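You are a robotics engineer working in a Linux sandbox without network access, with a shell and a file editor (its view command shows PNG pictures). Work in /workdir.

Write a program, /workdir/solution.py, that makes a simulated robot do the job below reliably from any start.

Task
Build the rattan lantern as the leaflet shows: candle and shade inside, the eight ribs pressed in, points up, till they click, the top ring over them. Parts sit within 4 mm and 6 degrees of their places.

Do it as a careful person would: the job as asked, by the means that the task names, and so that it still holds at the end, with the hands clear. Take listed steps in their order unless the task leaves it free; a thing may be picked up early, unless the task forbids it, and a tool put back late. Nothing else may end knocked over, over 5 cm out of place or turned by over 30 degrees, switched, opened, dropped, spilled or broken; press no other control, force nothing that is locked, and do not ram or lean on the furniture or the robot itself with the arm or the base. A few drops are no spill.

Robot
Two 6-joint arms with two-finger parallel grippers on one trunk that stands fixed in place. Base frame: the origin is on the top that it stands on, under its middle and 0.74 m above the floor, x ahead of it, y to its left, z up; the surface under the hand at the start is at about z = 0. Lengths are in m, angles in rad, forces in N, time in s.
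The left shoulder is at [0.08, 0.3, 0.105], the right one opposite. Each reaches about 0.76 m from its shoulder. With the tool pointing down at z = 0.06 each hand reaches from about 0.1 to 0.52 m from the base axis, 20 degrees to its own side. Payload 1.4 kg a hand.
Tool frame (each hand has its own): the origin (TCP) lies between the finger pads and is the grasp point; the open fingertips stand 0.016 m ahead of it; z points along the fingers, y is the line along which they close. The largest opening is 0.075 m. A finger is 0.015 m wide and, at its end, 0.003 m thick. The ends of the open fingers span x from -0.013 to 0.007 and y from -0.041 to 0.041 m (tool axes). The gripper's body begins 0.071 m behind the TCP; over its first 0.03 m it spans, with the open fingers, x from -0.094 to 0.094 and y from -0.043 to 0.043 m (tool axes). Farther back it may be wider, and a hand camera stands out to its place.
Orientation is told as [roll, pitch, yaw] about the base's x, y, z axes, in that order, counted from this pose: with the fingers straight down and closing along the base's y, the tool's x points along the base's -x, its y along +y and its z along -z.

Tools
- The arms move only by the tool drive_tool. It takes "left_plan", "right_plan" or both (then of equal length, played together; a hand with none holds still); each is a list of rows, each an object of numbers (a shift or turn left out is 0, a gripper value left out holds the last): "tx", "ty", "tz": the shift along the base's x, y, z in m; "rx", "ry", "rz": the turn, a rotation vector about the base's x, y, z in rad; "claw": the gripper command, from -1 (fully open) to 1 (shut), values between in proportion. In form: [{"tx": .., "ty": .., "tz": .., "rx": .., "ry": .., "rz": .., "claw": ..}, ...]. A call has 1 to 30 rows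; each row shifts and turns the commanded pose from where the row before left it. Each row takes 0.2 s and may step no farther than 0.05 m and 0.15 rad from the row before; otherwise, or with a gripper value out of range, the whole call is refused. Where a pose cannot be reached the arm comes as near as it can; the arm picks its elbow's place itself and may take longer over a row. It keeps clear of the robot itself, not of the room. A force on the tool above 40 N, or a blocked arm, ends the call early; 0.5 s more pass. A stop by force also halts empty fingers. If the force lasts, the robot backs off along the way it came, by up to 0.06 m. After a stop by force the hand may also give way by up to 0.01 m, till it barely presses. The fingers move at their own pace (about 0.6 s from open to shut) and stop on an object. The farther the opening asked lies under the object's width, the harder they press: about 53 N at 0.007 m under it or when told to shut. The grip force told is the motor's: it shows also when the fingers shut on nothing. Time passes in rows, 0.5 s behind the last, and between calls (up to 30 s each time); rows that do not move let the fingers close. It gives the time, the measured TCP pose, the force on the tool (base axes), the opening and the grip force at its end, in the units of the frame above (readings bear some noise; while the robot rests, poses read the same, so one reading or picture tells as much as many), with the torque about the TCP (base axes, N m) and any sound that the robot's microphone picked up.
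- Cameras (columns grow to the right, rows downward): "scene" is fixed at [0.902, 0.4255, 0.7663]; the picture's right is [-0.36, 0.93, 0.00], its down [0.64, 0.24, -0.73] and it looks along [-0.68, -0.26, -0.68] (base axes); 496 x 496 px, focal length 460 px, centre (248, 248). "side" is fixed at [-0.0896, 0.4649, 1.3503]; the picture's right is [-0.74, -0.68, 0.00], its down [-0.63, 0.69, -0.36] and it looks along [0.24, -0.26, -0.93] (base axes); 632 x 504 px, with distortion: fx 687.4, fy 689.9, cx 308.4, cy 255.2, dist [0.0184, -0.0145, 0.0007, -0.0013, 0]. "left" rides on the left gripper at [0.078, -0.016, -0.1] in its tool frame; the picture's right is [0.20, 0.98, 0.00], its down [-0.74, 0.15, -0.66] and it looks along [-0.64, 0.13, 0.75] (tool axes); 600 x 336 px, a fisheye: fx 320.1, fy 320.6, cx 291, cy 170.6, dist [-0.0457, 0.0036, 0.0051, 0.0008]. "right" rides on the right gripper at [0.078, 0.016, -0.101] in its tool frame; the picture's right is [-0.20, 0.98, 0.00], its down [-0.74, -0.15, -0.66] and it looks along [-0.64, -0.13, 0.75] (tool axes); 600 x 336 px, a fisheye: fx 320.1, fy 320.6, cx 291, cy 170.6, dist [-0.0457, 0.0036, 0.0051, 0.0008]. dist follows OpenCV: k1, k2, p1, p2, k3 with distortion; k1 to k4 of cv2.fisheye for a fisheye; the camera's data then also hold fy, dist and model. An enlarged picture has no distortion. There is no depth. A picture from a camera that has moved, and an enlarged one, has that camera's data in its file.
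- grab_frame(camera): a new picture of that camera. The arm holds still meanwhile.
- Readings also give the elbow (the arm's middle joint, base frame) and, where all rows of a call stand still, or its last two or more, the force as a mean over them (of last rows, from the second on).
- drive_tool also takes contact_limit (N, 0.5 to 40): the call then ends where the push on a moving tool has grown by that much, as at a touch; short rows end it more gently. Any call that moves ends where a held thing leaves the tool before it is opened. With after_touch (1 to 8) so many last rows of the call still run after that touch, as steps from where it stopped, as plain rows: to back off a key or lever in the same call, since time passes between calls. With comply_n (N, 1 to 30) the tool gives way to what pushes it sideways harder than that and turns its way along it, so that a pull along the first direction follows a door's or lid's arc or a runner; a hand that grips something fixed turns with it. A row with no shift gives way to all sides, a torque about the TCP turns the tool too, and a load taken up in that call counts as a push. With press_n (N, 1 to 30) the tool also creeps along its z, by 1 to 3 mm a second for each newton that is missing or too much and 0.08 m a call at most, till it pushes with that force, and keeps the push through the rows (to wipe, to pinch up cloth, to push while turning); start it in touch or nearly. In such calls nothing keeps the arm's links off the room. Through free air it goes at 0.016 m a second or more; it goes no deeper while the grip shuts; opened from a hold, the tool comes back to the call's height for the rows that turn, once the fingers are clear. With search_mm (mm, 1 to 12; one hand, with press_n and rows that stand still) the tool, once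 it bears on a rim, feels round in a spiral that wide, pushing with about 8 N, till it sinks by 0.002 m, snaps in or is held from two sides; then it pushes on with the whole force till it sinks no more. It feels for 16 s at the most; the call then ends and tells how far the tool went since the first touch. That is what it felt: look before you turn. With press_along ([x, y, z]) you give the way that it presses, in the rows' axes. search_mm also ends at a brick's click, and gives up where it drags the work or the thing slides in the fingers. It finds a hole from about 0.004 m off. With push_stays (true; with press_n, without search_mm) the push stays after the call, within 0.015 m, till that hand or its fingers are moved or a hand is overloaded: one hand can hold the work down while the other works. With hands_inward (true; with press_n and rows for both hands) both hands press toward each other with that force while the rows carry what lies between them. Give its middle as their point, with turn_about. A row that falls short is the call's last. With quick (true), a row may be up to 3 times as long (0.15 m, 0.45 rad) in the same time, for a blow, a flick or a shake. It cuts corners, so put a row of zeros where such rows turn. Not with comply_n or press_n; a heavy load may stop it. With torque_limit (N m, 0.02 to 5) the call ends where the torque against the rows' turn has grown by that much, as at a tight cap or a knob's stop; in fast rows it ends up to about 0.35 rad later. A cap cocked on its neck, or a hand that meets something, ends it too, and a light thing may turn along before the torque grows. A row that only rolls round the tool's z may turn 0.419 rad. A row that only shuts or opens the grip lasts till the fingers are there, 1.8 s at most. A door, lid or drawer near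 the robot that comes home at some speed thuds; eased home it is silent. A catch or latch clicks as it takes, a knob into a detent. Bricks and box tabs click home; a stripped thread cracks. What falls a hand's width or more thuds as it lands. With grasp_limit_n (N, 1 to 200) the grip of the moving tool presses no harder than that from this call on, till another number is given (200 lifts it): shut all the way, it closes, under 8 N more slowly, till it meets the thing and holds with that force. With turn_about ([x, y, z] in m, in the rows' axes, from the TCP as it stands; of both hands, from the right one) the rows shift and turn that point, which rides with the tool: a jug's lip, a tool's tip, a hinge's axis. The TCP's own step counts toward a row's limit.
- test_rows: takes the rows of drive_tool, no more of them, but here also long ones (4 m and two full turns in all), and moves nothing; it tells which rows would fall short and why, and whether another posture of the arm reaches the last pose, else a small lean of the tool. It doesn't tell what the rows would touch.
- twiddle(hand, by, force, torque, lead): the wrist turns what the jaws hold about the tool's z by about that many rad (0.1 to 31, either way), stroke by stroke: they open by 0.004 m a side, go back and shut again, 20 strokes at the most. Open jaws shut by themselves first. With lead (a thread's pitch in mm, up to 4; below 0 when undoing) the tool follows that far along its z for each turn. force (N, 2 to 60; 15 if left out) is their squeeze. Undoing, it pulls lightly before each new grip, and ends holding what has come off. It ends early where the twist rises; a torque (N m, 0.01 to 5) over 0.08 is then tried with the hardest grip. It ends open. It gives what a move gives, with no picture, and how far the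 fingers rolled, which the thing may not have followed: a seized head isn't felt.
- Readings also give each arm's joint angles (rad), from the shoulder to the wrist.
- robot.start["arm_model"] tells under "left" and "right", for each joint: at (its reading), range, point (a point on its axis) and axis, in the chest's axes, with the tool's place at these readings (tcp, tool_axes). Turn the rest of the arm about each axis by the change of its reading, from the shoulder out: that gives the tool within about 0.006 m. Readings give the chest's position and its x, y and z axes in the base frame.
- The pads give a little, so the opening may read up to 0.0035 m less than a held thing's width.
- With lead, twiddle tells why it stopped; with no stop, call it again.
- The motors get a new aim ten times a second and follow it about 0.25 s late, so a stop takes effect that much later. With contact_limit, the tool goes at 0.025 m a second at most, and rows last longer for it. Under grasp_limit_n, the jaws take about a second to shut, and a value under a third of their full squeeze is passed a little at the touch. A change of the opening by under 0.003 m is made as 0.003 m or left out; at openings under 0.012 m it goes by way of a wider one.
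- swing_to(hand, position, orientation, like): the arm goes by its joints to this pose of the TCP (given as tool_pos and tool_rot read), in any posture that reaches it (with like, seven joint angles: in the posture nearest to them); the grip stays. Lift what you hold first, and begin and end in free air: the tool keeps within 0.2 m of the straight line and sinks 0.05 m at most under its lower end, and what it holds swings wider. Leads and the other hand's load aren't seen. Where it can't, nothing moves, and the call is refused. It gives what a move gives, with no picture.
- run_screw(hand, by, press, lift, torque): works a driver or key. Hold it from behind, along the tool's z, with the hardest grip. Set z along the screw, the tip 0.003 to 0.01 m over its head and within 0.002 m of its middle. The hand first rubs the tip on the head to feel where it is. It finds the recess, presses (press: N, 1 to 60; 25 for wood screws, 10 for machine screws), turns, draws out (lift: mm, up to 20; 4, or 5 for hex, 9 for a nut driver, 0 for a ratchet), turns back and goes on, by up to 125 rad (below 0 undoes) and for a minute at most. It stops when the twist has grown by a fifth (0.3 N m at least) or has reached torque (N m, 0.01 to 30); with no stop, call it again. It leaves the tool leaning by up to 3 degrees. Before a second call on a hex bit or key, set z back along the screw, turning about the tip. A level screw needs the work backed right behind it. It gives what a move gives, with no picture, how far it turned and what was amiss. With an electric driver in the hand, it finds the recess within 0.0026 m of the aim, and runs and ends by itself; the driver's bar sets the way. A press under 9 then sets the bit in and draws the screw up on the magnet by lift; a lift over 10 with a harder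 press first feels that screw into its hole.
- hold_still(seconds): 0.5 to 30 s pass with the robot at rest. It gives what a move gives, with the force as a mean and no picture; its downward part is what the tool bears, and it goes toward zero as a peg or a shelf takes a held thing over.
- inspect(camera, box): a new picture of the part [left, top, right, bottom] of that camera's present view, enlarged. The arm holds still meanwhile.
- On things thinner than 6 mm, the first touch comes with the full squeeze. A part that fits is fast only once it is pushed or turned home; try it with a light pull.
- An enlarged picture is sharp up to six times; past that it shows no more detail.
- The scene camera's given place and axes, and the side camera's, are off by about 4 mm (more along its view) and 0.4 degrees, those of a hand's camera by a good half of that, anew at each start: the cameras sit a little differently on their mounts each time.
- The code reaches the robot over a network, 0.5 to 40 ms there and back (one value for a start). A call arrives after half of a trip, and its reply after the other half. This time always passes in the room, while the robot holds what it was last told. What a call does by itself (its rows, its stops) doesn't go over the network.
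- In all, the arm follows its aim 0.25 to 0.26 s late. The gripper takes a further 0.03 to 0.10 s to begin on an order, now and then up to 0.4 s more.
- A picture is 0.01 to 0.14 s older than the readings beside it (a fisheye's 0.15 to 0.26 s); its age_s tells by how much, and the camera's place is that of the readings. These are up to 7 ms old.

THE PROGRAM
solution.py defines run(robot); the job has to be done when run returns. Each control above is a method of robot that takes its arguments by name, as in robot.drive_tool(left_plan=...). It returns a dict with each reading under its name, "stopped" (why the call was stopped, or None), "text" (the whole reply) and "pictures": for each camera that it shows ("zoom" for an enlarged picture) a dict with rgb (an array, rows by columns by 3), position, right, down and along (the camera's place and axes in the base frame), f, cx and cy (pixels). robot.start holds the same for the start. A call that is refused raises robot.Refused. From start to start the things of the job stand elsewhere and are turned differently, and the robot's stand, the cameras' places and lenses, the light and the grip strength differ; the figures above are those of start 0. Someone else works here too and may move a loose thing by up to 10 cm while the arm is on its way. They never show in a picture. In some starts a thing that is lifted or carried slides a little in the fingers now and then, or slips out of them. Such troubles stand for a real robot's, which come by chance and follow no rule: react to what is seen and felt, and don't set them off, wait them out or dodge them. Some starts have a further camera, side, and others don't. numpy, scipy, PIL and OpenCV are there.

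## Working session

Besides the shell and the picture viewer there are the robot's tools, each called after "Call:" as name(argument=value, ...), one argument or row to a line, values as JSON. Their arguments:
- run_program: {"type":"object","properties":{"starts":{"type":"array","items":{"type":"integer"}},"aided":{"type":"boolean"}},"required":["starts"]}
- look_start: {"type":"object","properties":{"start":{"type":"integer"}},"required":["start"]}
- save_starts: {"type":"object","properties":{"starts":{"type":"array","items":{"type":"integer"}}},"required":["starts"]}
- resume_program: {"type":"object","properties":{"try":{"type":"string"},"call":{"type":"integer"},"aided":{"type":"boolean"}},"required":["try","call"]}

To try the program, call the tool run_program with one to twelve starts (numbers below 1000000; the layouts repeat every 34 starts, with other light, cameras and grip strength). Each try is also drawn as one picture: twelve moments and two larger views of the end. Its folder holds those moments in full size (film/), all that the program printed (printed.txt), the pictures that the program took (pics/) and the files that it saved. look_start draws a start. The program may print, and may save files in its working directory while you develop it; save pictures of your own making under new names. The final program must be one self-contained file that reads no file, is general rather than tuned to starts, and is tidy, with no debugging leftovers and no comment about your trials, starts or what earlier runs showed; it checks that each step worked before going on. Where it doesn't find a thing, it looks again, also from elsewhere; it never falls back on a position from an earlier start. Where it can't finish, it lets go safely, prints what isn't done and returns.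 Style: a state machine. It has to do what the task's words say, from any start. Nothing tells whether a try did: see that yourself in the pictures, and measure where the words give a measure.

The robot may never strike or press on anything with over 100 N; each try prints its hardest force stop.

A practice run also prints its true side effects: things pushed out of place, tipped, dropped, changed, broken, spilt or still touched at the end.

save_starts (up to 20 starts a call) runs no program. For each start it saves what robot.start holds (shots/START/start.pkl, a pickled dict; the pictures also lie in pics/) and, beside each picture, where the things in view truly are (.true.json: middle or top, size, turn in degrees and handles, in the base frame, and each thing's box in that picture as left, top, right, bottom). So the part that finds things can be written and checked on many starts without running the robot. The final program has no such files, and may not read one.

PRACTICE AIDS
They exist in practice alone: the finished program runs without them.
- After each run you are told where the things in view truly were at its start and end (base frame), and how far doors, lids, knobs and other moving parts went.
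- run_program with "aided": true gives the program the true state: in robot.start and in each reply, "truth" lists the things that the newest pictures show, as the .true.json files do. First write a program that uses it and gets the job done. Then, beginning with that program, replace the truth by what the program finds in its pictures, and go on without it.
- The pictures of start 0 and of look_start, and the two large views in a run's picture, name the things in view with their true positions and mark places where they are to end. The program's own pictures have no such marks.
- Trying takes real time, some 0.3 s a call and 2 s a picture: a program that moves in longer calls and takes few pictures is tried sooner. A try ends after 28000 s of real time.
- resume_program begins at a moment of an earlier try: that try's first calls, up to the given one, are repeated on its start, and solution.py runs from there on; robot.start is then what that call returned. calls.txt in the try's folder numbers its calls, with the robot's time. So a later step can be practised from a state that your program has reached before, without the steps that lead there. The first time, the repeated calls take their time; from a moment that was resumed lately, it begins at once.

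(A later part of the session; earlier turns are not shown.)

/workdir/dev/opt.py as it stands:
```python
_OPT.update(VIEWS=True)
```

```bash
cd /workdir; cat src/e_plan.py
```

```text
# ---------------------------------------------------------------- what is where, and how to move it

@dataclass(eq=False)
class Part:
    kind: Kind
    pose: Pose
    doubt: np.ndarray = None

    def solid(self, margin=0.0):
        return self.kind.solid(self.pose, margin)

    @property
    def middle(self):
        return self.kind.middle(self.pose)


@dataclass
class Method:
    """How a kind is handled.

    grips are hand poses in the part's frame; each may be spun round the part's axis. Their costs
    count for seating the part, and are infinite for those that only serve to move it elsewhere.
    The part rests at the height seat over the base's underside and meets its guide at mouth over
    that. It comes there by the stops (outward, upward), lined up at the last to within slack, and
    is lowered by the stages, which are heights over its seat. It may end so proud of it.
    """
    grips: Pose
    costs: np.ndarray
    spins: int
    width: float
    opening: float
    seat: float
    mouth: float
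    stops: tuple
    slack: float
    stages: tuple = (0.009, -0.003)
    proud: float = 0.0025


def grips_round(lean, short, height):
    """Grips across a round body, leaning from its axis, with the TCP so far short of the axis."""
    return Pose(np.outer(height, UP) - np.outer(short * np.sign(lean), AHEAD), tool_axes(0, rad(lean)))


def candle_method():
    lean, short, height = np.array(
        [(a, 0, 0.036) for a in range(-60, 76, 15)]
        + [(side * a, 0.008, h) for side in (-1, 1) for a in (65, 90, 115) for h in (0.014, 0.029, 0.044)]).T
    return Method(grips_round(lean, short, height), np.where(short, np.inf, 0.5 * (rad(lean) - 0.3) ** 2),
                  spins=36, width=2 * CANDLE_RADIUS, opening=0.066, seat=BASE_HEIGHT, mouth=0.0075,
                  stops=((0, 0.03), (0, 0.012)), slack=0.001)


def shade_method():
    lean, side, over = grid(rad(np.array([-75, -55, 10, 20, 30, 40, 50, 60, 75])), [-1, 1], [0, np.pi])
    grips = Pose(np.outer(side, SHADE_RIM * LEFT) + (SHADE_HEIGHT / 2 - 0.008) * UP, tool_axes(0, lean))
    return Method(Pose(SHADE_HEIGHT / 2 * UP, about(AHEAD, over)) @ grips,
                  np.where((over == 0) & (lean > 0), 2 * (lean - 0.4) ** 2, np.inf),
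                  spins=24, width=2 * SHADE_WIRE + 0.001, opening=0.03, seat=BASE_HEIGHT, mouth=0.0075,
                  stops=((0, FLAME_TOP + 0.018), (0, 0.025), (0, 0.013)), slack=0.0015)


def rib_method():
    """A rib that lies can only be taken with the fingers' very ends."""
    neck = RIB_LENGTH - 0.013
    lean, short, height = np.array(
        [(a, 0.003, neck) for a in range(10, 70, 7)] + [(a, 0.011, neck) for a in (55, 65, 80)]
        + [(side * a, 0.011, h) for side in (-1, 1) for a in (65, 90, 115) for h in (0.02, 0.07, 0.12)]).T
    return Method(grips_round(lean, short, height),
                  np.where(height == neck, (rad(lean) - 0.7) ** 2 + 100 * short, np.inf),
                  spins=36, width=0.012, opening=0.032, seat=BASE_HEIGHT - HOLE_DEPTH, mouth=HOLE_DEPTH,
                  stops=((0.022, HOLE_DEPTH + 0.025), (0, HOLE_DEPTH + 0.004)), slack=0.001,
                  stages=(HOLE_DEPTH + 0.0015, 0.005), proud=0.001)


def ring_method():
    lean, side, spin = grid(rad(np.arange(10, 51, 10)), [-1, 1], rad(np.array([0, 15, 30])))
    tips = 0.016 * np.cos(lean) + 0.007 * np.sin(lean)
    places = np.outer(side, (RING_RADIUS + RING_BORE) / 2 * LEFT) + np.outer(tips + 0.002, UP)
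    stand_out = RIB_LENGTH - HOLE_DEPTH - SHADE_HEIGHT
    return Method(Pose(np.zeros(3), about(UP, spin)) @ Pose(places, tool_axes(0, lean)),
                  2 * (lean - 0.35) ** 2,
                  spins=8, width=RING_RADIUS - RING_BORE, opening=0.058, seat=BASE_HEIGHT + SHADE_HEIGHT,
                  mouth=stand_out, stops=((0, stand_out + 0.02), (0, stand_out + 0.005)), slack=0.0012,
                  stages=(0.031, 0.025, 0.019, 0.013, 0.007, 0.0005))


METHODS = {CANDLE: candle_method(), SHADE: shade_method(), RIB: rib_method(), RING: ring_method()}
TABLE = Block(Pose(np.zeros(3)), [-1, -2, -1], [2, 2, BOARD])
POST = Drum(Pose(np.zeros(3)), 0.055, 0, 0.5)
UNSEEN = Block(Pose(np.zeros(3)), [0.13, -2, -1], [2, 2, 0.165])


class World:
    """The base, the parts that are built in, those that lie about, and what stands round them.

    tried lists the hand poses with which a part was to be taken; a second try had better differ.
    """

    def __init__(self, base):
        self.base, self.built, self.loose, self.racks, self.tried = base, [], [], [], []
        self.open_seats = [Part(kind, base @ Pose(place + method.seat * UP))
                           for kind, method in METHODS.items()
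                           for place in (HOLES if kind is RIB else np.zeros((1, 3)))]
        self.board = base.p + np.c_[tuple(grid(np.linspace(-0.1, 0.14, 12), np.linspace(-0.38, 0.38, 30), [0]))]
        # The arms keep out of the space behind the board, where the leaflet stands, and beside it.
        self.bounds = [POST, Block(Pose(base.p + 0.165 * AHEAD, about(LEFT, 0.28)), [0, -0.45, 0], [0.4, 0.45, 0.28]),
                       Block(Pose(base.p), [0.03, 0.46, -1], [1, 1, 0.14]),
                       Block(Pose(base.p), [0.03, -1, -1], [1, -0.46, 0.14])]

    def screens(self, but=None, margin=0.0):
        """The solids that can hide something."""
        parts = [Part(BASE, self.base)] + self.built + self.loose
        return [part.solid(margin) for part in parts if part is not but] + self.racks

    def obstacles(self, but=None):
        flames = [Drum(part.pose, 0.006, 0, FLAME_TOP) for part in self.built + self.loose
                  if part.kind is CANDLE and part is not but]
        collar = Drum(self.base, COLLAR_OUTER, 0, BASE_HEIGHT + 0.008)
        return self.screens(but) + flames + [collar] + self.bounds

    def twins(self, kind, but=None):
        return [part.solid(0.002) for part in self.built + self.loose if part.kind is kind and part is not but]

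    def missing(self, kind):
        return sum(seat.kind is kind for seat in self.open_seats) - sum(part.kind is kind for part in self.loose)

    def racks_under(self, parts):
        """Ribs that stand on the board stand in a rack, which runs on to the next of them."""
        feet = np.array([part.pose.p * [1, 1, 0] for part in parts if part.kind is RIB and part.pose.tilt < 0.3
                         and norm(part.pose.p - self.base.p) > BASE_RADIUS])
        rows = [sorted(feet - foot, key=norm)[:2][-1] for foot in feet]
        return [Block(Pose(foot, about(UP, bearing(row))), [-0.03, -0.016, 0], [0.03, 0.016, 0.035])
                for foot, row in zip(feet, rows)]

    def note_racks(self):
        self.racks += [new for new in self.racks_under(self.loose)
                       if all(norm(rack.pose.p - new.pose.p) > 0.02 for rack in self.racks)]

    def shape(self, pose, eye):
        """The outline of the lantern as far as it is built, for a base at this pose."""
        edges = base_shape(pose, eye)
        for part in self.built:
            if part.kind is RIB:
                edges += rib_waist(pose @ self.base.inverse @ part.pose, eye)
        return edges

    def stops(self, seat):
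        """The shifts from a seat to the stops on the way to it."""
        out = unit((seat.pose.p - self.base.p) * [1, 1, 0])
        return [outward * out + upward * UP for outward, upward in METHODS[seat.kind].stops]

    def wish_for(self, seat, unlike=()):
        """The view that is needed to line a part up with its seat, with the base for reference."""
        kind, low = seat.kind, METHODS[seat.kind].mouth + 0.002
        points = kind.rims(seat.pose, (low, low + (0.045 if kind is RIB else kind.height)))
        base = self.base.at(1.15 * HOLES + (BASE_HEIGHT + 0.001) * UP)
        return Wish(points, 0.25 + kind.radius, 45, unlike, base, self.twins(kind))

    def free_places(self, part, random):
        """Poses in which this part could rest on the board, clear of everything else."""
        kind, count = part.kind, 2500
        places = self.base.p + random.uniform([-0.08, -0.3, 0], [0.1, 0.34, 0], (count, 3))
        lying = random.random(count) < (1 if kind is RIB else 0.9 * (part.pose.tilt > 1))
        axes = about(heading(random.uniform(-np.pi, np.pi, count)), lying * np.pi / 2)
        middles = places + np.outer(np.where(lying, kind.radius, kind.height / 2), UP)
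        poses = Pose(middles, axes) @ Pose(-kind.height / 2 * UP)
        balls = kind.balls(Pose(np.zeros(3)))
        gaps = nearest(self.obstacles(part), poses.at(balls[:, :3])) - balls[:, 3]
        return [poses[k] for k in np.flatnonzero(gaps.min(-1) > 0.025)[:60]]


@dataclass
class Plan:
    """Take the part with this grip, lift it so far, and bring it to the goal by these shifts."""
    cost: float
    arm: Arm
    part: Part
    grip: Pose
    lift: float
    goal: Pose = None
    stops: list = None
    seat: Part = None


APPROACH, NEAR = Pose([0, 0, -0.075]), Pose([0, 0, -0.03])
LIFTS = (0.12, 0.08, 0.05)
ASIDE = [0.05 * UP]


def spun(part, pose, grips):
    """Each grip spun round the part's axis; for a pose that lies, counted from straight above."""
    count = METHODS[part.kind].spins
    angles = bearing(pose.R[2]) * (pose.tilt > 1) + np.arange(count) * 2 * np.pi / count
    return Pose(np.zeros(3), about(UP, angles)) @ grips[:, None]


def lifted(pose, hands, height):
    """A standing part is drawn out along its axis."""
    return hands.shifted(height * (pose.z if pose.tilt < 0.35 else UP))


def strain(arm, passes, solids, width, floor):
    """How awkward it is for the arm to go through these arrays of hand poses; inf where it can't."""
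    angles, room = zip(*map(arm.linkage.inverse, passes))
    room = np.min(room, axis=0)
    q, able = angles[0], room > 0.1
    cost = np.where(able, 0.08 / np.maximum(room, 0.1) + 0.6 * (q[..., 4] - np.pi / 2) ** 2 + 0.1 * q[..., 5] ** 2, np.inf)
    gap = np.full(cost.shape, 0.02)
    for hands in passes:
        if able.any():
            centres, radii = arm.balls(hands[able], width)
            height = centres[..., 2] - radii - floor
            fingers = np.s_[..., len(LINK_RADII):len(LINK_RADII) + 2 * len(FINGER)]
            height[fingers] += 0.0135
            gaps = np.minimum(arm.clearance(hands[able], solids, width), np.where(height.min(-1) > 0.012, 1, 0))
            gap[able] = np.minimum(gap[able], gaps)
            able &= gap > 0.001
    return np.where(able, cost + 3 * (1 - gap / 0.02) ** 2, np.inf)


def pickings(world, arm, part, grips):
    """For each grip, the cost, the spun grip and the lift of the best way to take the part."""
    method, grips = METHODS[part.kind], spun(part, part.pose, grips)
    hands = part.pose @ grips
    floor = min(BOARD, part.kind.rims(part.pose)[:, 2].min())
    lift = np.select([arm.linkage.inverse(lifted(part.pose, hands, h))[1] > 0.15 for h in LIFTS], LIFTS, LIFTS[-1])
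    passes = [hands, hands @ APPROACH, lifted(part.pose, hands, lift[..., None])]
    cost = strain(arm, passes, world.obstacles(part), method.opening, floor) + 4 * (LIFTS[0] - lift)
    for old in world.tried:
        cost += 2 * np.exp(-(norm(hands.p - old.p, axis=-1) / 0.02) ** 2
                           - (norm(hands.R - old.R, axis=(-2, -1)) / 0.5) ** 2)
    best = np.arange(len(cost)), cost.argmin(1)
    return cost[best], grips[best], lift[best]


def placings(world, arm, part, grips, goal, stops):
    """For each grip, the cost and the hand pose of the best way to put the part down at the goal."""
    method = METHODS[part.kind]
    hands = goal @ spun(part, goal, grips)
    passes = [hands, hands.shifted(stops[0]), hands.shifted(0.035 * UP)]
    cost = strain(arm, passes, world.obstacles(part), method.width + 0.012, BOARD)
    best = np.arange(len(cost)), cost.argmin(1)
    return cost[best], hands[best]


def enters(part, seat):
    """Whether a part stands in the guide of this seat."""
    off = part.pose.p - seat.pose.p
    return norm(off[:2]) < 0.008 and off[2] < METHODS[part.kind].mouth and part.pose.tilt < 0.2


def blindness(world, arm, seat, hand, grips):
    """For each grip, a cost if neither the other arm's camera nor the arm's own could watch the seat."""
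    wish, worker, watcher = world.wish_for(seat), arm.solid(hand), arm.other
    hands, missed = watcher.vantages(wish, world.screens() + [worker])
    free = watcher.clearance(hands[:360], world.obstacles() + [TABLE, worker], 0) > 0.035
    hidden = np.r_[missed[:360][free], [1] * 3][:3].mean()
    foot = (grips @ arm.chain.mount).inverse.p
    lens = arm.rig.lenses[arm.side]
    sheltered = hidden_by(world.screens(), wish.needed, (hand @ arm.chain.mount).p).mean()
    return 5 * hidden * np.where(lens.inside(lens.project(foot), 10), 0.3 + 0.7 * sheltered, 1)


def cheapest(plans):
    return min((plan for plan in plans if np.isfinite(plan.cost)), key=lambda plan: plan.cost, default=None)


class Planner:
    """Plans for one seat. The more chance, the more its plans differ from time to time."""

    def __init__(self, world, rig, parts, seat, chance):
        self.world, self.rig, self.parts, self.seat, self.chance = world, rig, parts, seat, chance
        method = METHODS[seat.kind]
        fit = np.isfinite(method.costs)
        self.grips, self.stops, self.seatings = method.grips[fit], world.stops(seat), {}
        for arm in rig.arms.values():
            cost, hands = placings(world, arm, parts[0], self.grips, seat.pose, self.stops)
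            if np.isfinite(cost).any():
                if seat.kind is RIB:
                    cost = cost + blindness(world, arm, seat, hands[cost.argmin()], self.grips)
                self.seatings[arm] = cost + method.costs[fit], hands

    def join(self, arm, part, taking, putting, *target):
        (first, grips, lifts), (second, hands) = taking, putting
        cost = first + second + self.chance * self.rig.random.random(len(first))
        k = cost.argmin()
        return Plan(cost[k], arm, part, grips[k], lifts[k], hands[k] @ grips[k].inverse, *target)

    def direct(self, parts):
        """The best way to bring one of these parts straight to the seat, or None."""
        return cheapest(self.join(arm, part, pickings(self.world, arm, part, self.grips), putting,
                                  self.stops, self.seat)
                        for arm, putting in self.seatings.items() for part in parts)

    def indirect(self):
        """The best way to lay a part down elsewhere so that it can be seated from there, or None."""
        plans = []
        for part in self.parts[:2]:
            takings = {}
            for arm in self.rig.arms.values():
                cost, grips, lifts = pickings(self.world, arm, part, METHODS[part.kind].grips)
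                best = np.argsort(cost)[:min(np.isfinite(cost).sum(), 8)]
                if len(best):
                    takings[arm] = cost[best], grips[best], lifts[best]
            for place in self.world.free_places(part, self.rig.random):
                first = cheapest(
                    self.join(arm, part, taking, placings(self.world, arm, part, taking[1], place, ASIDE), ASIDE)
                    for arm, taking in takings.items())
                if first is not None:
                    first.cost += self.prospect(part, place)
                    plans.append(first)
        return cheapest(plans)

    def prospect(self, part, place):
        """The cost of seating the part if it lay at this place."""
        pose, part.pose = part.pose, place
        plan = self.direct([part])
        part.pose = pose
        return 20 if plan is None else plan.cost


def rank_seats(world, rig):
    """Put those of the ribs' seats first that would be much harder to fill with the others filled."""
    seats, ribs = ([one for one in some if one.kind is RIB] for some in (world.open_seats, world.loose))
    grips = METHODS[RIB].grips[np.isfinite(METHODS[RIB].costs)]
    supply = {arm: np.mean([min(pickings(world, arm, rib, grips)[0].min(), 5) for rib in ribs])
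              for arm in rig.arms.values()}

    def effort(seat, filled):
        later = copy(world)
        later.built = world.built + [other for other in filled if other is not seat]
        seatings = Planner(later, rig, ribs, seat, 0).seatings
        return min([cost.min() + supply[arm] for arm, (cost, _) in seatings.items()] + [20])

    foot = min(supply, key=supply.get).foot
    world.open_seats[:len(seats)] = sorted(
        seats, key=lambda seat: effort(seat, []) - effort(seat, seats) - 3 * norm(seat.pose.p - foot))


def replan(world, rig, arm, part, grip, seat):
    """A way to put down a part that is held with this grip: at the seat, or with None anywhere free."""
    places, stops = (world.free_places(part, rig.random), ASIDE) if seat is None else ([seat.pose], world.stops(seat))
    plans = []
    for place in places:
        cost, hands = placings(world, arm, part, grip[None], place, stops)
        plans.append(Plan(cost[0], arm, part, grip, 0, hands[0] @ grip.inverse, stops, seat))
    return cheapest(plans)
```

```bash
cd /workdir; cat src/b_view.py src/b_wkit.py
```

```text
# ---------------------------------------------------------------- pictures

# Mixes of the logarithms of red, green and blue.
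LIGHT, RED, WARM, BROWN, WHITE = range(5)
CHANNELS = np.array([[0.5, 0.5, 0], [2.5, -2.5, 0], [1.2, 0.3, -1.5], [2, -1, -1],
                     [-1.5, -0.4, 2.4]], np.float32)


def camera_pose(picture):
    axes = np.transpose([picture["right"], picture["down"], picture["along"]])
    return Pose(picture["position"], squared_up(axes))


def sample(image, uv):
    """The image's values at an array of places."""
    flat = np.asarray(uv, np.float32).reshape(-1, 2)
    count = len(flat)
    flat = np.resize(flat, (count // 1024 + 1, 1024, 2))
    values = cv2.remap(image, flat, None, cv2.INTER_LINEAR, borderMode=cv2.BORDER_REPLICATE)
    return values.reshape(-1, *image.shape[2:])[:count].reshape(uv.shape[:-1] + image.shape[2:])


class Lens:
    def __init__(self, picture):
        self.size = np.array(picture["rgb"].shape[1::-1])
        self.f = np.array([picture["f"], picture.get("fy", picture["f"])])
        self.centre = np.array([picture["cx"], picture["cy"]]) - 0.5
        self.dist, self.model = picture.get("dist"), picture.get("model")

    def project(self, local):
        xy, z, k = local[..., :2], local[..., 2:], self.dist
        if self.model == "fisheye":
            r = norm(xy, axis=-1, keepdims=True) + 1e-12
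            t = np.minimum(np.arctan2(r, z), 1.4)
            xy = xy / r * t * np.polyval([k[3], k[2], k[1], k[0], 1], t * t)
        else:
            xy = xy / np.maximum(z, 1e-3)
            if k is not None:
                r2 = np.minimum((xy ** 2).sum(-1, keepdims=True), 1.5)
                slant = np.array([k[3], k[2]])
                xy = (xy * (np.polyval([k[4], k[1], k[0], 1], r2) + 2 * (xy @ slant)[..., None])
                      + r2 * slant)
        return xy * self.f + self.centre

    def ray(self, uv):
        """The direction in which a pixel looks."""
        xy = np.zeros(uv.shape)
        for _ in range(3):
            xy += (uv - self.project(self.ideal_ray(xy))) / self.f
        return self.ideal_ray(xy)

    def ideal_ray(self, xy):
        r = norm(xy, axis=-1, keepdims=True)
        t = r if self.model == "fisheye" else np.arctan(r)
        return np.concatenate([unit(xy) * np.sin(t), np.cos(t)], -1)

    def inside(self, uv, margin=2):
        return ((uv >= margin) & (uv <= self.size - 1 - margin)).all(-1)


class View:
    """A picture, the best guess of its camera's pose with its covariance, and the arms in it."""

    def __init__(self, name, picture, pose, doubt, angles, arms):
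        self.name, self.pose, self.doubt, self.angles, self.arms = name, pose, doubt, angles, arms
        self.rgb, self.lens = picture["rgb"], Lens(picture)
        self.log = np.log(cv2.GaussianBlur(self.rgb.astype(np.float32), (0, 0), 0.6) + 8)

    @property
    def tint(self):
        red, green, blue = cv2.split(self.log)
        return np.dstack([red - green, green - blue, green])

    @cached_property
    def clear(self):
        return self.free_of(self.arms, 5)

    def free_of(self, solids, step):
        """A picture that is 0 where one of the solids lies along the line of sight, else 1."""
        size = self.lens.size
        centres = [(np.arange(n) + 0.5) * side / n - 0.5 for side, n in zip(size, size // step)]
        ends = self.pose.at(3 * self.lens.ray(np.dstack(np.meshgrid(*centres))))
        return cv2.resize(np.uint8(~hidden_by(solids, ends, self.pose.p)), tuple(size))

    def project(self, points, pose=None):
        return self.lens.project((pose or self.pose).local(points))

    def blur_at(self, point):
        """How far off, by the camera's doubt and the pixels' size, it may show a point."""
        lever = lever_of(point[None], self.pose.p)[0]
        return np.hypot(np.sqrt(np.trace(lever @ self.doubt @ lever.T) / 3),
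                        norm(point - self.pose.p) / self.lens.f[0])

    def slopes(self, channel, blur, uv):
        """A channel's gradient at these places, scaled so that a step of height h reads h."""
        blur, flat, size = max(blur, 1.0), uv.reshape(-1, 2), self.lens.size
        low = np.clip(flat.min(0) - 3 * blur - 2, 0, size - 4).astype(int)
        high = np.clip(flat.max(0) + 3 * blur + 3, low + 4, size).astype(int)
        patch = cv2.transform(self.log[low[1]:high[1], low[0]:high[0]], CHANNELS[channel][None])
        smooth = cv2.GaussianBlur(patch, (0, 0), blur)
        gradient = cv2.merge([cv2.Sobel(smooth, -1, *way, ksize=1) for way in ((1, 0), (0, 1))])
        return sample(gradient, uv - low) * (1.25 * np.hypot(blur, 1.0))


# ---------------------------------------------------------------- fitting outlines

class Edge:
    """Points of an outline, across which a channel rises (sign 1), falls (-1) or just changes (0)."""

    def __init__(self, points, along, outward, channel, sign, slack=0.0003):
        self.points, self.channel, self.sign, self.slack = points, channel, sign, slack
        self.along = np.broadcast_to(along, points.shape)
        self.outward = np.broadcast_to(outward, points.shape)

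    def only(self, keep):
        return Edge(self.points[keep], self.along[keep], self.outward[keep],
                    self.channel, self.sign, self.slack)


def circle(pose, radius, height, count, *look):
    out = heading(np.arange(count) * 2 * np.pi / count)
    return Edge(pose.at(radius * out + height * UP), np.cross(UP, out) @ pose.R.T, out @ pose.R.T, *look)


def arc(pose, radius, height, count, eye, near, *look):
    """The half of a circle that faces the eye (near), or the other half."""
    edge = circle(pose, radius, height, count, *look)
    facing = (edge.outward * unit(eye - edge.points)).sum(1)
    return edge.only(facing > 0.1 if near else facing < -0.1)


def collar(pose, radius, height, count, eye, near, way, *look):
    """An arc that is crossed along the cylinder, upward (way 1) or downward (-1)."""
    edge = arc(pose, radius, height, count, eye, near, *look)
    return Edge(edge.points, edge.along, way * pose.z, *look)


def end(pose, radius, height, count, eye, way, *look):
    """The outline of a cylinder's upper (way 1) or lower (-1) end."""
    turned_away = way * (pose.local(eye)[2] - height) < 0
    return collar(pose, radius, height, count, eye, turned_away, way, *look)


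def flanks(pose, radii, heights, count, eye, *look):
    """The two straight sides of a cylinder or cone as the eye sees them."""
    local, radii = pose.local(eye), np.broadcast_to(radii, 2)
    level = radii[0] + (radii[1] - radii[0]) * (local[2] - heights[0]) / (heights[1] - heights[0])
    spread = np.arccos(np.clip(level / norm(local[:2]), -0.95, 0.95))
    edges = []
    for out in heading(bearing(local) + np.array([-spread, spread])):
        low, high = pose.at(np.outer(radii, out) + np.outer(heights, UP))
        edges.append(Edge(np.linspace(low, high, count), unit(high - low), pose.R @ out, *look))
    return edges


def padded(edge, thickness, eye):
    """The outline of a round wire that is laid along the edge, on its outward side."""
    across = unit(np.cross(edge.along, eye - edge.points))
    across *= np.sign((across * edge.outward).sum(1, keepdims=True))
    return Edge(edge.points + thickness * across, edge.along, across, edge.channel, edge.sign, edge.slack)


def root_of(covariance):
    values, vectors = np.linalg.eigh(covariance)
    return vectors * np.sqrt(np.maximum(values, 0))


def spread_of(xy=0.0, z=0.0, tilt=0.0, spin=0.0):
    return np.diag([xy, xy, z, tilt, tilt, spin]) ** 2


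def lever_of(points, centre):
    """How points move with a shift and a turn about the centre."""
    turning = np.cross(np.eye(3)[:, None], points - centre).transpose(1, 2, 0)
    return np.concatenate([np.broadcast_to(np.eye(3), turning.shape), turning], 2)


def carrier(source, point):
    """Tells a shift and turn about the source as one about the point."""
    return np.vstack([lever_of(point[None], source)[0], np.eye(6)[3:]])


def carried_to(doubt, source, point):
    return carrier(source, point) @ doubt @ carrier(source, point).T


class Trace:
    """An edge as it should appear in one view, linear in the unknowns of a fit."""

    def __init__(self, index, view, edge, eye, motion, mask):
        self.index, self.view, self.edge, self.mask = index, view, edge, mask
        self.uv = view.project(edge.points, eye)
        moved = view.project(edge.points + 1e-5 * np.eye(3)[:, None], eye)
        gain = ((moved - self.uv) / 1e-5).transpose(1, 2, 0)
        along = unit(np.einsum("nij,nj->ni", gain, edge.along))
        normal = along[:, ::-1] * [1, -1]
        side = np.einsum("ni,nij,nj->n", normal, gain, edge.outward)
        self.normal = normal * ((edge.sign or 1) * np.sign(side))[:, None]
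        self.scale = norm(np.einsum("ni,nij->nj", normal, gain), axis=1).mean()
        self.J = gain @ motion

    def rows(self, size):
        """How far each point moves across the edge, in metres, with each unknown."""
        rows, eye = np.zeros((len(self.uv), size)), 6 * self.index + 6
        rows[:, np.r_[:6, eye:eye + 6]] = np.einsum("ni,nij->nj", self.normal, self.J) / self.scale
        return rows

    def contrast(self, uv, blur):
        slopes = self.view.slopes(self.edge.channel, blur, uv)
        contrast = (slopes * self.normal).sum(-1) * self.view.lens.inside(uv)
        if self.edge.sign == 0:
            contrast = 0.7 * np.abs(contrast)
        return contrast if self.mask is None else contrast * sample(self.mask, uv)

    def scores(self, steps, blur):
        shifts = (steps @ self.J.reshape(-1, steps.shape[1]).T).reshape(len(steps), -1, 2)
        contrast = self.contrast(self.uv + shifts, blur * self.scale)
        return np.maximum(np.tanh(contrast / 0.2), -0.3).sum(1)

    def offsets(self, width):
        """Per point, how far off (in metres) the best edge lies, and its contrast."""
        pixels = max(width * self.scale, 2.5)
        s = np.linspace(-pixels, pixels, 21)
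        profile = self.contrast(self.uv + s[:, None, None] * self.normal, pixels / 4)
        k = np.clip((profile * (1 - 0.4 * (s / pixels) ** 2)[:, None]).argmax(0), 1, 19)
        before, peak, after = (profile[k + d, np.arange(len(k))] for d in (-1, 0, 1))
        fine = (before - after) / np.minimum(2 * (before - 2 * peak + after), -1e-9)
        offset = (s[k] + np.clip(fine, -2, 2) * (s[1] - s[0])) / self.scale
        return offset, np.where(np.abs(fine) < 2, peak, 0)


class Fit:
    """Finds a shape's pose in some views, while the cameras may shift within their doubt.

    shape(pose, eye) lists the edges that an eye at that place sees. The arms and the solids
    may hide some of them; where the twins of the shape show, the pictures are ignored.
    """

    def __init__(self, views, shape, pose, doubt, solids=(), twins=(), grain=0.003):
        self.views, self.shape, self.solids, self.guess = views, shape, list(solids), pose
        self.masks = [view.free_of(twins, 4) if twins else None for view in views]
        self.roots = [root_of(doubt)] + [root_of(view.doubt) for view in views]
        self.u = np.zeros(6 * len(self.roots))
        self.search(grain)
        for width in (0.7, 0.4, 0.25, 0.2):
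            self.refine(width * grain)
        self.pose = self.poses()[0]

    def poses(self):
        guesses = [self.guess] + [view.pose for view in self.views]
        return [guess.nudged(root @ u)
                for guess, root, u in zip(guesses, self.roots, self.u.reshape(-1, 6))]

    def traces(self):
        pose, *eyes = self.poses()
        found = []
        for k, (view, eye, mask) in enumerate(zip(self.views, eyes, self.masks)):
            edges = self.shape(pose, eye.p)
            points = np.vstack([edge.points for edge in edges])
            uv = view.project(points, eye)
            visible = view.lens.inside(uv) & ~hidden_by(view.arms + self.solids, points, eye.p)
            if mask is not None:
                visible &= sample(mask, uv) > 0.5
            for edge, keep in zip(edges, np.split(visible, np.cumsum([len(e.points) for e in edges]))):
                if keep.sum() < 3:
                    continue
                edge = edge.only(keep)
                motion = np.dstack([lever_of(edge.points, pose.p) @ self.roots[0],
                                    -lever_of(edge.points, eye.p) @ self.roots[k + 1]])
                found.append(Trace(k, view, edge, eye, motion, mask))
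        return found

    def search(self, grain):
        """Draw many poses, keep those that the edges favour, and narrow down on them."""
        random, size = np.random.default_rng(0), len(self.u)
        tries = min(len(self.views), 5)
        best, firmness, count = self.u[None], 0.7 * np.eye(size), 3000
        for blur, kept in ((1.0, 60), (0.7, 30), (0.5, 15), (0.35, 8), (0.25, 1)):
            traces = self.traces()
            if not traces:
                return
            # Each pose is tried with several shifts of each camera, and keeps the best of them.
            noise = random.standard_normal((int(count / tries ** 0.7), size))
            cloud = best[np.arange(len(noise)) % len(best)] + noise @ root_of(np.linalg.inv(firmness)).T
            cloud = np.tile(np.vstack([best, cloud]), (tries, 1, 1))
            wobble = root_of(np.linalg.inv(firmness[6:, 6:]))
            cloud[1:, :, 6:] += random.standard_normal(cloud[1:, :, 6:].shape) @ wobble.T
            cloud = cloud.reshape(tries, -1, len(self.roots), 6)
            merits = -0.002 * (cloud ** 2).sum(-1) / np.r_[1, [len(self.views)] * len(self.views)]
            points = sum(len(trace.uv) for trace in traces)
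            for t in traces:
                steps = (cloud - self.u.reshape(-1, 6))[:, :, [0, t.index + 1]].reshape(-1, 12)
                merits[..., t.index + 1] += t.scores(steps, blur * grain).reshape(tries, -1) / points
            cloud = np.take_along_axis(cloud, merits.argmax(0)[None, ..., None], 0).reshape(-1, size)
            best, count = cloud[np.argsort(-merits.max(0).sum(-1))[:kept]], 900
            self.u = best[0]
            across = np.vstack([trace.rows(size) for trace in traces])
            firmness = across.T @ across / points / (0.35 * blur * grain) ** 2 + 4 * np.eye(size)

    def refine(self, width):
        traces, size = self.traces(), len(self.u)
        self.H, self.b = np.zeros((size, size)), np.zeros(size)
        self.seen, self.expected = np.zeros(len(self.views)), np.zeros(len(self.views))
        if traces:
            rows, offsets, weights, widths, owner = [], [], [], [], []
            for t in traces:
                offset, contrast = t.offsets(width)
                slack = np.hypot(t.edge.slack, 0.5 / t.scale)
                rows.append(t.rows(size))
                offsets.append(offset)
                clear = np.clip(contrast / 0.05 - 1, 0, 1)
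                weights.append([clear, clear * min(1, 8 / len(offset)) / slack ** 2])
                widths.append(np.full(len(offset), max(width / 2, slack)))
                owner.append(np.full(len(offset), t.index))
            rows, offsets, widths, owner = map(np.concatenate, (rows, offsets, widths, owner))
            clear, weights = np.concatenate(weights, axis=1)
            step = np.zeros(size)
            for _ in range(4):
                misfit = (offsets - rows @ step) / widths
                w = weights / (1 + misfit ** 2) ** 2
                self.H, pull = (rows.T * w) @ rows, (rows.T * w) @ offsets
                step = np.linalg.solve(self.H + np.eye(size), pull - self.u)
            self.b = pull + self.H @ self.u
            self.u = self.u + step
            self.seen = np.bincount(owner, clear * (np.abs(misfit) < 1.5), len(self.views))
            self.expected = np.bincount(owner, minlength=len(self.views))
        firmness = self.H + np.eye(size)
        self.doubt = self.roots[0] @ np.linalg.inv(firmness)[:6, :6] @ self.roots[0].T
        self.eye_doubts = [root @ np.linalg.inv(firmness[k:k + 6, k:k + 6]) @ root.T
                           for k, root in zip(range(6, size, 6), self.roots[1:])]
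        self.support = self.seen.sum() / max(self.expected.sum(), 30)
        self.supports = np.sort(self.seen / np.maximum(self.expected, 30))[::-1]

    @property
    def proof(self):
        """The share of the outline that shows in the three best views."""
        return self.supports[:3].sum() / 3

    def sighting(self):
        """What the only view alone says of its camera: a pose and its information."""
        H, back = self.H[6:, 6:], np.linalg.inv(self.roots[1])
        u = np.linalg.solve(H + 1e-3 * np.eye(6), self.b[6:])
        return self.views[0].pose.nudged(self.roots[1] @ u), back.T @ H @ back


# ---------------------------------------------------------------- the kit
# A part's pose is the middle of its underside, with z along its axis.

BOARD = 0.009
BASE_RADIUS, BASE_HEIGHT, BASE_HOLE, HOLE_DEPTH = 0.074, 0.0215, 0.00625, 0.013
COLLAR_INNER, COLLAR_OUTER, COLLAR_HEIGHT = 0.0239, 0.0384, 0.0057
HOLES = 0.057 * heading(np.arange(8) * np.pi / 4)
CANDLE_RADIUS, CANDLE_HEIGHT, FLAME_TOP = 0.023, 0.058, 0.075
SHADE_RIM, SHADE_WIRE, SHADE_HEIGHT = 0.043, 0.0025, 0.105
RIB_RADIUS, RIB_LENGTH, RIB_SHOULDER, RIB_POINT = 0.00585, 0.149, 0.14, 0.0027
RIB_BAND = (0.0295, 0.0437)
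RING_RADIUS, RING_BORE, RING_HEIGHT, RING_HOLE = 0.074, 0.036, 0.016, 0.0067


def base_shape(pose, eye):
    top, rim = BASE_HEIGHT, BASE_HEIGHT + COLLAR_HEIGHT
    return [*(circle(pose @ Pose(hole), BASE_HOLE, top, 16, LIGHT, 1, 0.0002) for hole in HOLES),
            arc(pose, COLLAR_OUTER, rim, 48, eye, False, RED, -1),
            arc(pose, COLLAR_INNER, rim, 32, eye, True, RED, 1),
            arc(pose, BASE_RADIUS - 0.0002, top - 0.0007, 64, eye, False, WARM, -1),
            arc(pose, BASE_RADIUS, 0.0006, 48, eye, True, WARM, -1, 0.0005)]


def candle_shape(pose, eye):
    """Faces that are turned up are bright; the others may be darker than the board."""
    bevel, lying, above = 0.0015, pose.tilt > 1, pose.local(eye)[2] - CANDLE_HEIGHT
    rim = CANDLE_RADIUS - bevel, CANDLE_HEIGHT - bevel
    edges = [padded(end(pose, *rim, 36, eye, 1, WHITE, 0 if lying else -1), bevel, eye),
             end(pose, CANDLE_RADIUS - 0.0003, 0, 24, eye, -1, WHITE, 0),
             *flanks(pose, CANDLE_RADIUS, (0.004, CANDLE_HEIGHT - 0.006), 10, eye, WHITE, 0)]
    if above > 0:
        edges.append(collar(pose, CANDLE_RADIUS - 0.0005, CANDLE_HEIGHT - 0.0005, 36, eye, True, -1,
                            LIGHT, 0 if lying else -1, 0.0007))
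    if above > -CANDLE_HEIGHT:
        edges += flanks(pose, (0.0034, 0.001), (FLAME_TOP - 0.009, FLAME_TOP - 0.002), 5, eye, WHITE, 1)
    return edges


def shade_shape(pose, eye):
    way = 1 if pose.local(eye)[2] > SHADE_HEIGHT / 2 else -1
    near, far = (SHADE_WIRE, SHADE_HEIGHT - SHADE_WIRE)[::-way]
    outer = circle(pose, SHADE_RIM, near, 40, LIGHT, -1)
    inner = Edge(outer.points, outer.along, -outer.outward, LIGHT, -1)
    rims = outer, inner, end(pose, SHADE_RIM, far, 40, eye, -way, LIGHT, -1, 0.0008)
    weave = SHADE_RIM + SHADE_WIRE - 0.0003, (0.01, SHADE_HEIGHT - 0.01)
    return [*(padded(rim, SHADE_WIRE, eye) for rim in rims), *flanks(pose, *weave, 14, eye, WARM, -1, 0.0006)]


def rib_waist(pose, eye):
    low, high = RIB_BAND
    return [collar(pose, RIB_RADIUS, low, 16, eye, True, 1, BROWN, -1, 0.0005),
            collar(pose, RIB_RADIUS + 0.0003, high, 16, eye, True, 1, BROWN, 1, 0.0005),
            *flanks(pose, RIB_RADIUS, (HOLE_DEPTH + 0.002, low - 0.002), 6, eye, BROWN, -1)]


def rib_shape(pose, eye):
    look = eye, BROWN, -1
    return [*rib_waist(pose, eye),
            end(pose, RIB_RADIUS, 0, 16, eye, -1, BROWN, -1, 0.0005),
            end(pose, RIB_POINT, RIB_LENGTH, 12, eye, 1, BROWN, -1),
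            *flanks(pose, RIB_RADIUS, (0.001, HOLE_DEPTH), 5, *look),
            *flanks(pose, RIB_RADIUS, (RIB_BAND[1] + 0.003, 0.09), 9, *look),
            *flanks(pose, RIB_RADIUS, (0.094, RIB_SHOULDER - 0.002), 9, *look),
            *flanks(pose, (RIB_RADIUS, RIB_POINT), (RIB_SHOULDER, RIB_LENGTH), 4, *look)]


def ring_shape(pose, eye):
    if pose.local(eye)[2] < RING_HEIGHT / 2:
        pose = RING.flipped(pose)
    low, high = 0.0012, RING_HEIGHT - 0.0012
    return [*(circle(pose @ Pose(hole), RING_HOLE, RING_HEIGHT, 12, LIGHT, 1, 0.0002) for hole in HOLES),
            arc(pose, RING_RADIUS, high, 64, eye, False, WARM, -1),
            arc(pose, RING_RADIUS, low, 48, eye, True, WARM, -1),
            arc(pose, RING_BORE, high, 40, eye, True, WARM, 1),
            arc(pose, RING_BORE, low, 40, eye, False, WARM, 1)]


class Kind:
    """What a sort of part looks like.

    tint bounds its colour against the board's: log red over green, green over blue, and green.
    Between the heights in band it has another colour; more than lit under its top it is in shadow.
    spin is the doubt of its turn about its axis when it is first seen, if that matters.
    """

    def __init__(self, name, shape, radius, height, tint, bore=None, band=(0, 0), spin=0.0, lit=9.0):
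        self.name, self.shape, self.tint, self.lit = name, shape, np.array(tint, np.float32).T, lit
        self.radius, self.height, self.bore, self.band, self.spin = radius, height, bore, band, spin

    def solid(self, pose, margin=0.0):
        bore = self.bore and self.bore - margin
        return Drum(pose, self.radius + margin, -margin, self.height + margin, bore)

    def bulk(self, pose):
        """What it fills as seen from most sides: a deep tube looks solid."""
        return Drum(pose, self.radius, 0, self.height, self.bore if self.height < self.radius else None)

    def middle(self, pose):
        return pose.at(self.height / 2 * UP)

    def flipped(self, pose):
        return pose @ Pose(self.height * UP, about(AHEAD, np.pi))

    def rims(self, pose, heights=None):
        """Points round it at these heights, or at its ends."""
        angle, height = grid(np.arange(8) * np.pi / 4, (0, self.height) if heights is None else heights)
        return pose.at(self.radius * heading(angle) + height[:, None] * UP)

    def balls(self, pose):
        """It as balls (x, y, z, radius)."""
        radius = 0.01 if self.bore else self.radius
        heights = np.linspace(radius / 2, self.height - radius / 2, int(self.height / 2.5 / radius) + 2)
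        around = np.arange(16) * np.pi / 8 if self.bore else [0]
        angle, height = grid(around, heights)
        centres = (self.radius - radius / 2) * bool(self.bore) * heading(angle) + height[:, None] * UP
        return np.c_[pose.at(centres), np.full(len(centres), radius)]


WOOD = [(0.02, 0.24), (0.07, 0.6), (-0.5, 9)]
BASE = Kind("base", base_shape, BASE_RADIUS, BASE_HEIGHT, WOOD, spin=0.25)
CANDLE = Kind("candle", candle_shape, CANDLE_RADIUS, CANDLE_HEIGHT,
              [(-0.16, 0.05), (-0.3, -0.03), (-0.2, 9)], lit=0.016)
SHADE = Kind("shade", shade_shape, SHADE_RIM + SHADE_WIRE, SHADE_HEIGHT,
             [(-0.06, 0.16), (0.07, 0.6), (-9, 9)], bore=SHADE_RIM - SHADE_WIRE)
RIB = Kind("rib", rib_shape, RIB_RADIUS, RIB_LENGTH, [(0.22, 9), (0.14, 9), (-9, 0.2)], band=RIB_BAND)
RING = Kind("ring", ring_shape, RING_RADIUS, RING_HEIGHT, WOOD, bore=RING_BORE, spin=0.25)
```

```bash
cd /workdir; cat dev/hook.py; cat dev/brief.py; cat dev/sh.py; ls runs | tail -20
```

```text
# ================= dev hooks
import pickle,sys,types,time,os,traceback
_T0=time.time(); _LOG=open('log.txt','w'); _N=[0]; _TAG=['']; _OPT=dict(STOP=None,NOSIDE=False,RESUME=None,VIEWS=False)
exec(open('/workdir/dev/opt.py').read())
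def L(*a): print(f'[{time.time()-_T0:4.0f} c{_N[0]}]',*a,file=_LOG,flush=True)
def mm(x): return np.round(np.asarray(x)*1e3,1).tolist()
class Counting:
    def __init__(s,robot): s.r=robot; s.start=robot.start; s.Refused=robot.Refused
    def __getattr__(s,k):
        f=getattr(s.r,k)
        def g(**kw):
            _N[0]+=1; r=f(**kw)
            if k!='drive_tool' and r.get('heard'): L('   !! x',r.get('heard'),k)
            if k!='drive_tool' and _N[0]<4: L('keys',list(r))
            if k=='drive_tool':
                sd='left' if 'left_plan' in kw else 'right'; s.last=r
                if r.get('heard') or r['stopped'] or 'out of reach' in r['text']: L('   !!',sd,r.get('heard'),r['stopped'],r[sd+'_force'],r['text'][r['text'].find('_elbow'):][:900] if r['stopped'] or 'out of reach' in r['text'] else '')
            return r
        return g
def _mod():
    m=sys.modules.setdefault('<run_path>',types.ModuleType('<run_path>')); m.__dict__.update({k:v for k,v in globals().items() if isinstance(v,(type,types.FunctionType))})
class _P(pickle.Pickler):
    def persistent_id(s,o): return o.name if isinstance(o,Kind) else None
class _U(pickle.Unpickler):
    def persistent_load(s,n): return globals()[n.upper()]
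def _keep(job,name):
    _mod(); r=job.rig.robot; job.rig.robot=None
    _P(open(f'st_{_N[0]}_{name}.pkl','wb')).dump((job,_N[0],name)); job.rig.robot=r
_K=[0]
def _draw(fit,k):
    v=fit.views[k]; im=v.rgb.copy()
    for t in fit.traces():
        if t.index==k:
            for u in t.uv: cv2.circle(im,tuple(int(a) for a in np.round(u*8)),10,(0,255,255),-1,cv2.LINE_AA,3)
    cv2.putText(im,f'{v.name} {fit.seen[k]:.0f}/{fit.expected[k]}',(3,im.shape[0]-8),0,.7,(255,255,0),2)
    return im
_fi=Fit.__init__
def _fit(s,views,shape,pose,doubt,*a,**k):
    _fi(s,views,shape,pose,doubt,*a,**k); _K[0]+=1; nm=shape.__name__.replace('_shape','')
    if not doubt.any(): d=carried=views[0].pose.gap(s.poses()[1]); txt=f'eye {mm(norm(d[:3]))} {mm(norm(d[3:]))}'
    else: txt=f'at {mm(s.pose.p)} d {mm(s.pose.p-pose.p)} tilt {np.round(np.degrees(s.pose.z[:2]),1).tolist()} sd {mm(np.sqrt(s.doubt.diagonal()[:4]))}'
    L(f'   f{_K[0]} {nm} {s.support:.2f}',' '.join(f'{v.name[:2]}{int(a)}/{int(b)}' for v,a,b in zip(views,s.seen,s.expected) if b or len(views)<5),txt)
    if len(views)<=5:
        for k in range(len(views)): cv2.imwrite(f'f{_K[0]:03d}_{nm}_{k}.jpg',_draw(s,k)[...,::-1],[1,80])
Fit.__init__=_fit
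def _wrap(cls,name,before=None,after=None):
    f=getattr(cls,name)
    def g(s,*a,**k):
        if before: before(s,*a,**k)
        r=f(s,*a,**k)
        if after: after(s,r,*a,**k)
        return r
    g.__name__=name; setattr(cls,name,g)
class _Stop(BaseException): pass
def _state(name):
    def b(s):
        L('STATE',name,s.plan.part.kind.name+' '+s.plan.arm.side+f' w{mm(s.plan.arm.width)}' if s.plan and name!='choose' else '')
        if name in('choose','survey','carry','align','insert'): _keep(s,name)
        if _OPT['STOP'] and _OPT['STOP'](s,name): raise _Stop()
    return b
for _n in 'begin calibrate survey choose approach grasp carry align insert press release check lay_aside recover finish give_up'.split(): _wrap(Job,_n,_state(_n))
_wrap(Job,'choose',None,lambda s,r: s.plan and r==s.approach and L(f'  plan c{s.plan.cost:.1f} {s.plan.arm.side} part {mm(s.plan.part.pose.p)} lean {180-np.degrees(s.plan.grip.tilt):.0f} lift {s.plan.lift} goal {mm(s.plan.goal.p-s.world.base.p)} seat {s.plan.seat is not None} q',np.degrees(s.plan.arm.linkage.inverse(s.plan.goal@s.plan.grip)[0]).round().tolist()))
def _rel(job,v): return mm(v@about(UP,bearing(job.plan.goal.p-job.plan.arm.foot)))
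_wrap(Job,'miss',None,lambda s,r,stop,sure: L('  miss rtz',_rel(s,s.plan.part.pose.p-s.plan.goal.p-stop),'turn',round(np.degrees(r[1]),1)))
_JOB=[None]
def _mv(s,r,*goals,**k):
    j=_JOB[0]; ex=f' part rtz {_rel(j,(s.hand@j.held).p-j.plan.goal.p)}' if j.held is not None and k.get('touching') else ''
    L(f'   mv {s.side[0]} err',mm(s.hand.p-goals[-1].p),'lag',mm(s.lag),'F',r[s.side+'_force'],ex)
_wrap(Arm,'move',None,_mv)
_wrap(Arm,'travel',None,lambda s,r,goal,*a,**k: L(f'   tr {s.side[0]} {r} to',mm(goal.p),'err',mm(s.hand.p-goal.p)))
_wrap(Volume,'candidates',None,lambda s,r,*a,**k: L('   cand',s.kind.name,[(round(float(m),2),np.round(p.p*1e3).astype(int).tolist(),round(np.degrees(p.tilt))) for m,p in r[:11 if s.kind is RIB else 4]]))
def _sv(s,views,parts):
    if _OPT['VIEWS'] and len(views)>2:
        import copy; _mod(); vs=[copy.copy(v) for v in views]
        for v in vs: v.log=None; v.__dict__.pop('clear',None)
        _P(open(f'views_{_N[0]}.pkl','wb')).dump((vs,s.world))
        if _OPT['VIEWS']=='stop': raise _Stop()
_wrap(Sight,'confirm',_sv)
_wrap(Sight,'refind',None,lambda s,r,arm,part,first=False: L('  refind',first,mm(r)))
_print=print
def print(*a,**k):
    _print(*a,**k)
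    if 'file' not in k: L('PRINT',*a)
def run(robot):
    robot=Counting(robot)
    if _OPT['NOSIDE']: robot.start['pictures'].pop('side',None)
    if _OPT['RESUME']:
        _mod(); job,_N[0],name=_U(open(_OPT['RESUME'],'rb')).load(); job.rig.robot=robot
    else: job,name=Job(robot),'begin'
    _JOB[0]=job
    try: job.run(getattr(job,name))
    except _Stop: print('stopped')
    except Exception: print(traceback.format_exc()[-900:])
    print(f'{time.time()-_T0:.0f} s, {_N[0]} calls')

_wrap(Sight,'settle_base',lambda s: L('base before',mm(s.world.base.p),np.degrees(bearing(s.world.base.R[:,0])).round(2),mm(np.sqrt(s.base_doubt.diagonal()))),lambda s,r: L('base after',mm(s.world.base.p),np.degrees(bearing(s.world.base.R[:,0])).round(2)))
_run0=run
def run(robot):
    _run0(robot); import resource; L('RSS',resource.getrusage(0).ru_maxrss//1024)
import sys,re
for d in sys.argv[1:]:
    print('==',d); cur=''
    for l in open(d+'/log.txt'):
        m=re.match(r'\[ *(\d+) c(\d+)\] +(.*)',l)
        if not m: continue
        t,c,x=m.groups()
        if x.startswith('plan'):
            print(cur); g=re.match(r'plan (c\S+) (\w)\w+ part (\[.*?\]) lean (\d+) lift (\S+) goal \[(.*?), (.*?),.*seat (\w)',x).groups()
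            import math; cur=f'c{c} {g[0]} {g[1]} ln{g[3]} h{math.degrees(math.atan2(float(g[6]),float(g[5]))):.0f}{"" if g[7]=="T" else " ASIDE"}'
        elif x.startswith('STATE approach'): cur+=' '+x.split()[2]
        elif x.startswith('miss'): cur+=' m'+','.join(x.split('[')[1].split(']')[0].split(', ')[:2])
        elif x.startswith('refind'): cur+=' r%.0f'%float(x.split()[2])
        elif x.startswith('STATE insert'): cur+=' INS'
        elif x.startswith('STATE survey'): cur+=' SURVEY'
        elif x.startswith('!!'): cur+=' <'+x[3:].split('[')[0].replace(' None','').split(' ',1)[1][:40].strip()+' '+x.split(']')[0].split(',')[-1].strip()+'>'
        elif x.startswith('PRINT'): cur+=f' **c{c} '+x[6:70]+'**'
    print(cur)
import sys,cv2,numpy as np,glob
# usage: sh.py dir size n pattern...
d,size,n=sys.argv[1],int(sys.argv[2]),int(sys.argv[3]); ims=[]
for p in sys.argv[4:]:
    for f in sorted(glob.glob(f'{d}/{p}*')):
        im=cv2.imread(f)
        if im is None: continue
        s=size/max(im.shape[:2]); im=cv2.resize(im,None,fx=s,fy=s,interpolation=cv2.INTER_AREA)
        cv2.putText(im,f.split('/')[-1][:-4],(3,14),0,.5,(0,255,255),1); ims.append(im)
h=max(i.shape[0] for i in ims); w=max(i.shape[1] for i in ims)
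ims=[np.pad(i,((0,h-i.shape[0]),(0,w-i.shape[1]),(0,0))) for i in ims]
while len(ims)%n: ims.append(np.zeros_like(ims[0]))
cv2.imwrite('/workdir/v/a.png',np.vstack([np.hstack(ims[i:i+n]) for i in range(0,len(ims),n)]))
019_start46
020_start46
021_start34
021_start36
021_start37
021_start38
021_start42
021_start52
021_start53
021_start62
021_start63
021_start64
022_start42
023_start42
024_start34
024_start35
024_start36
024_start37
024_start38
024_start42
```

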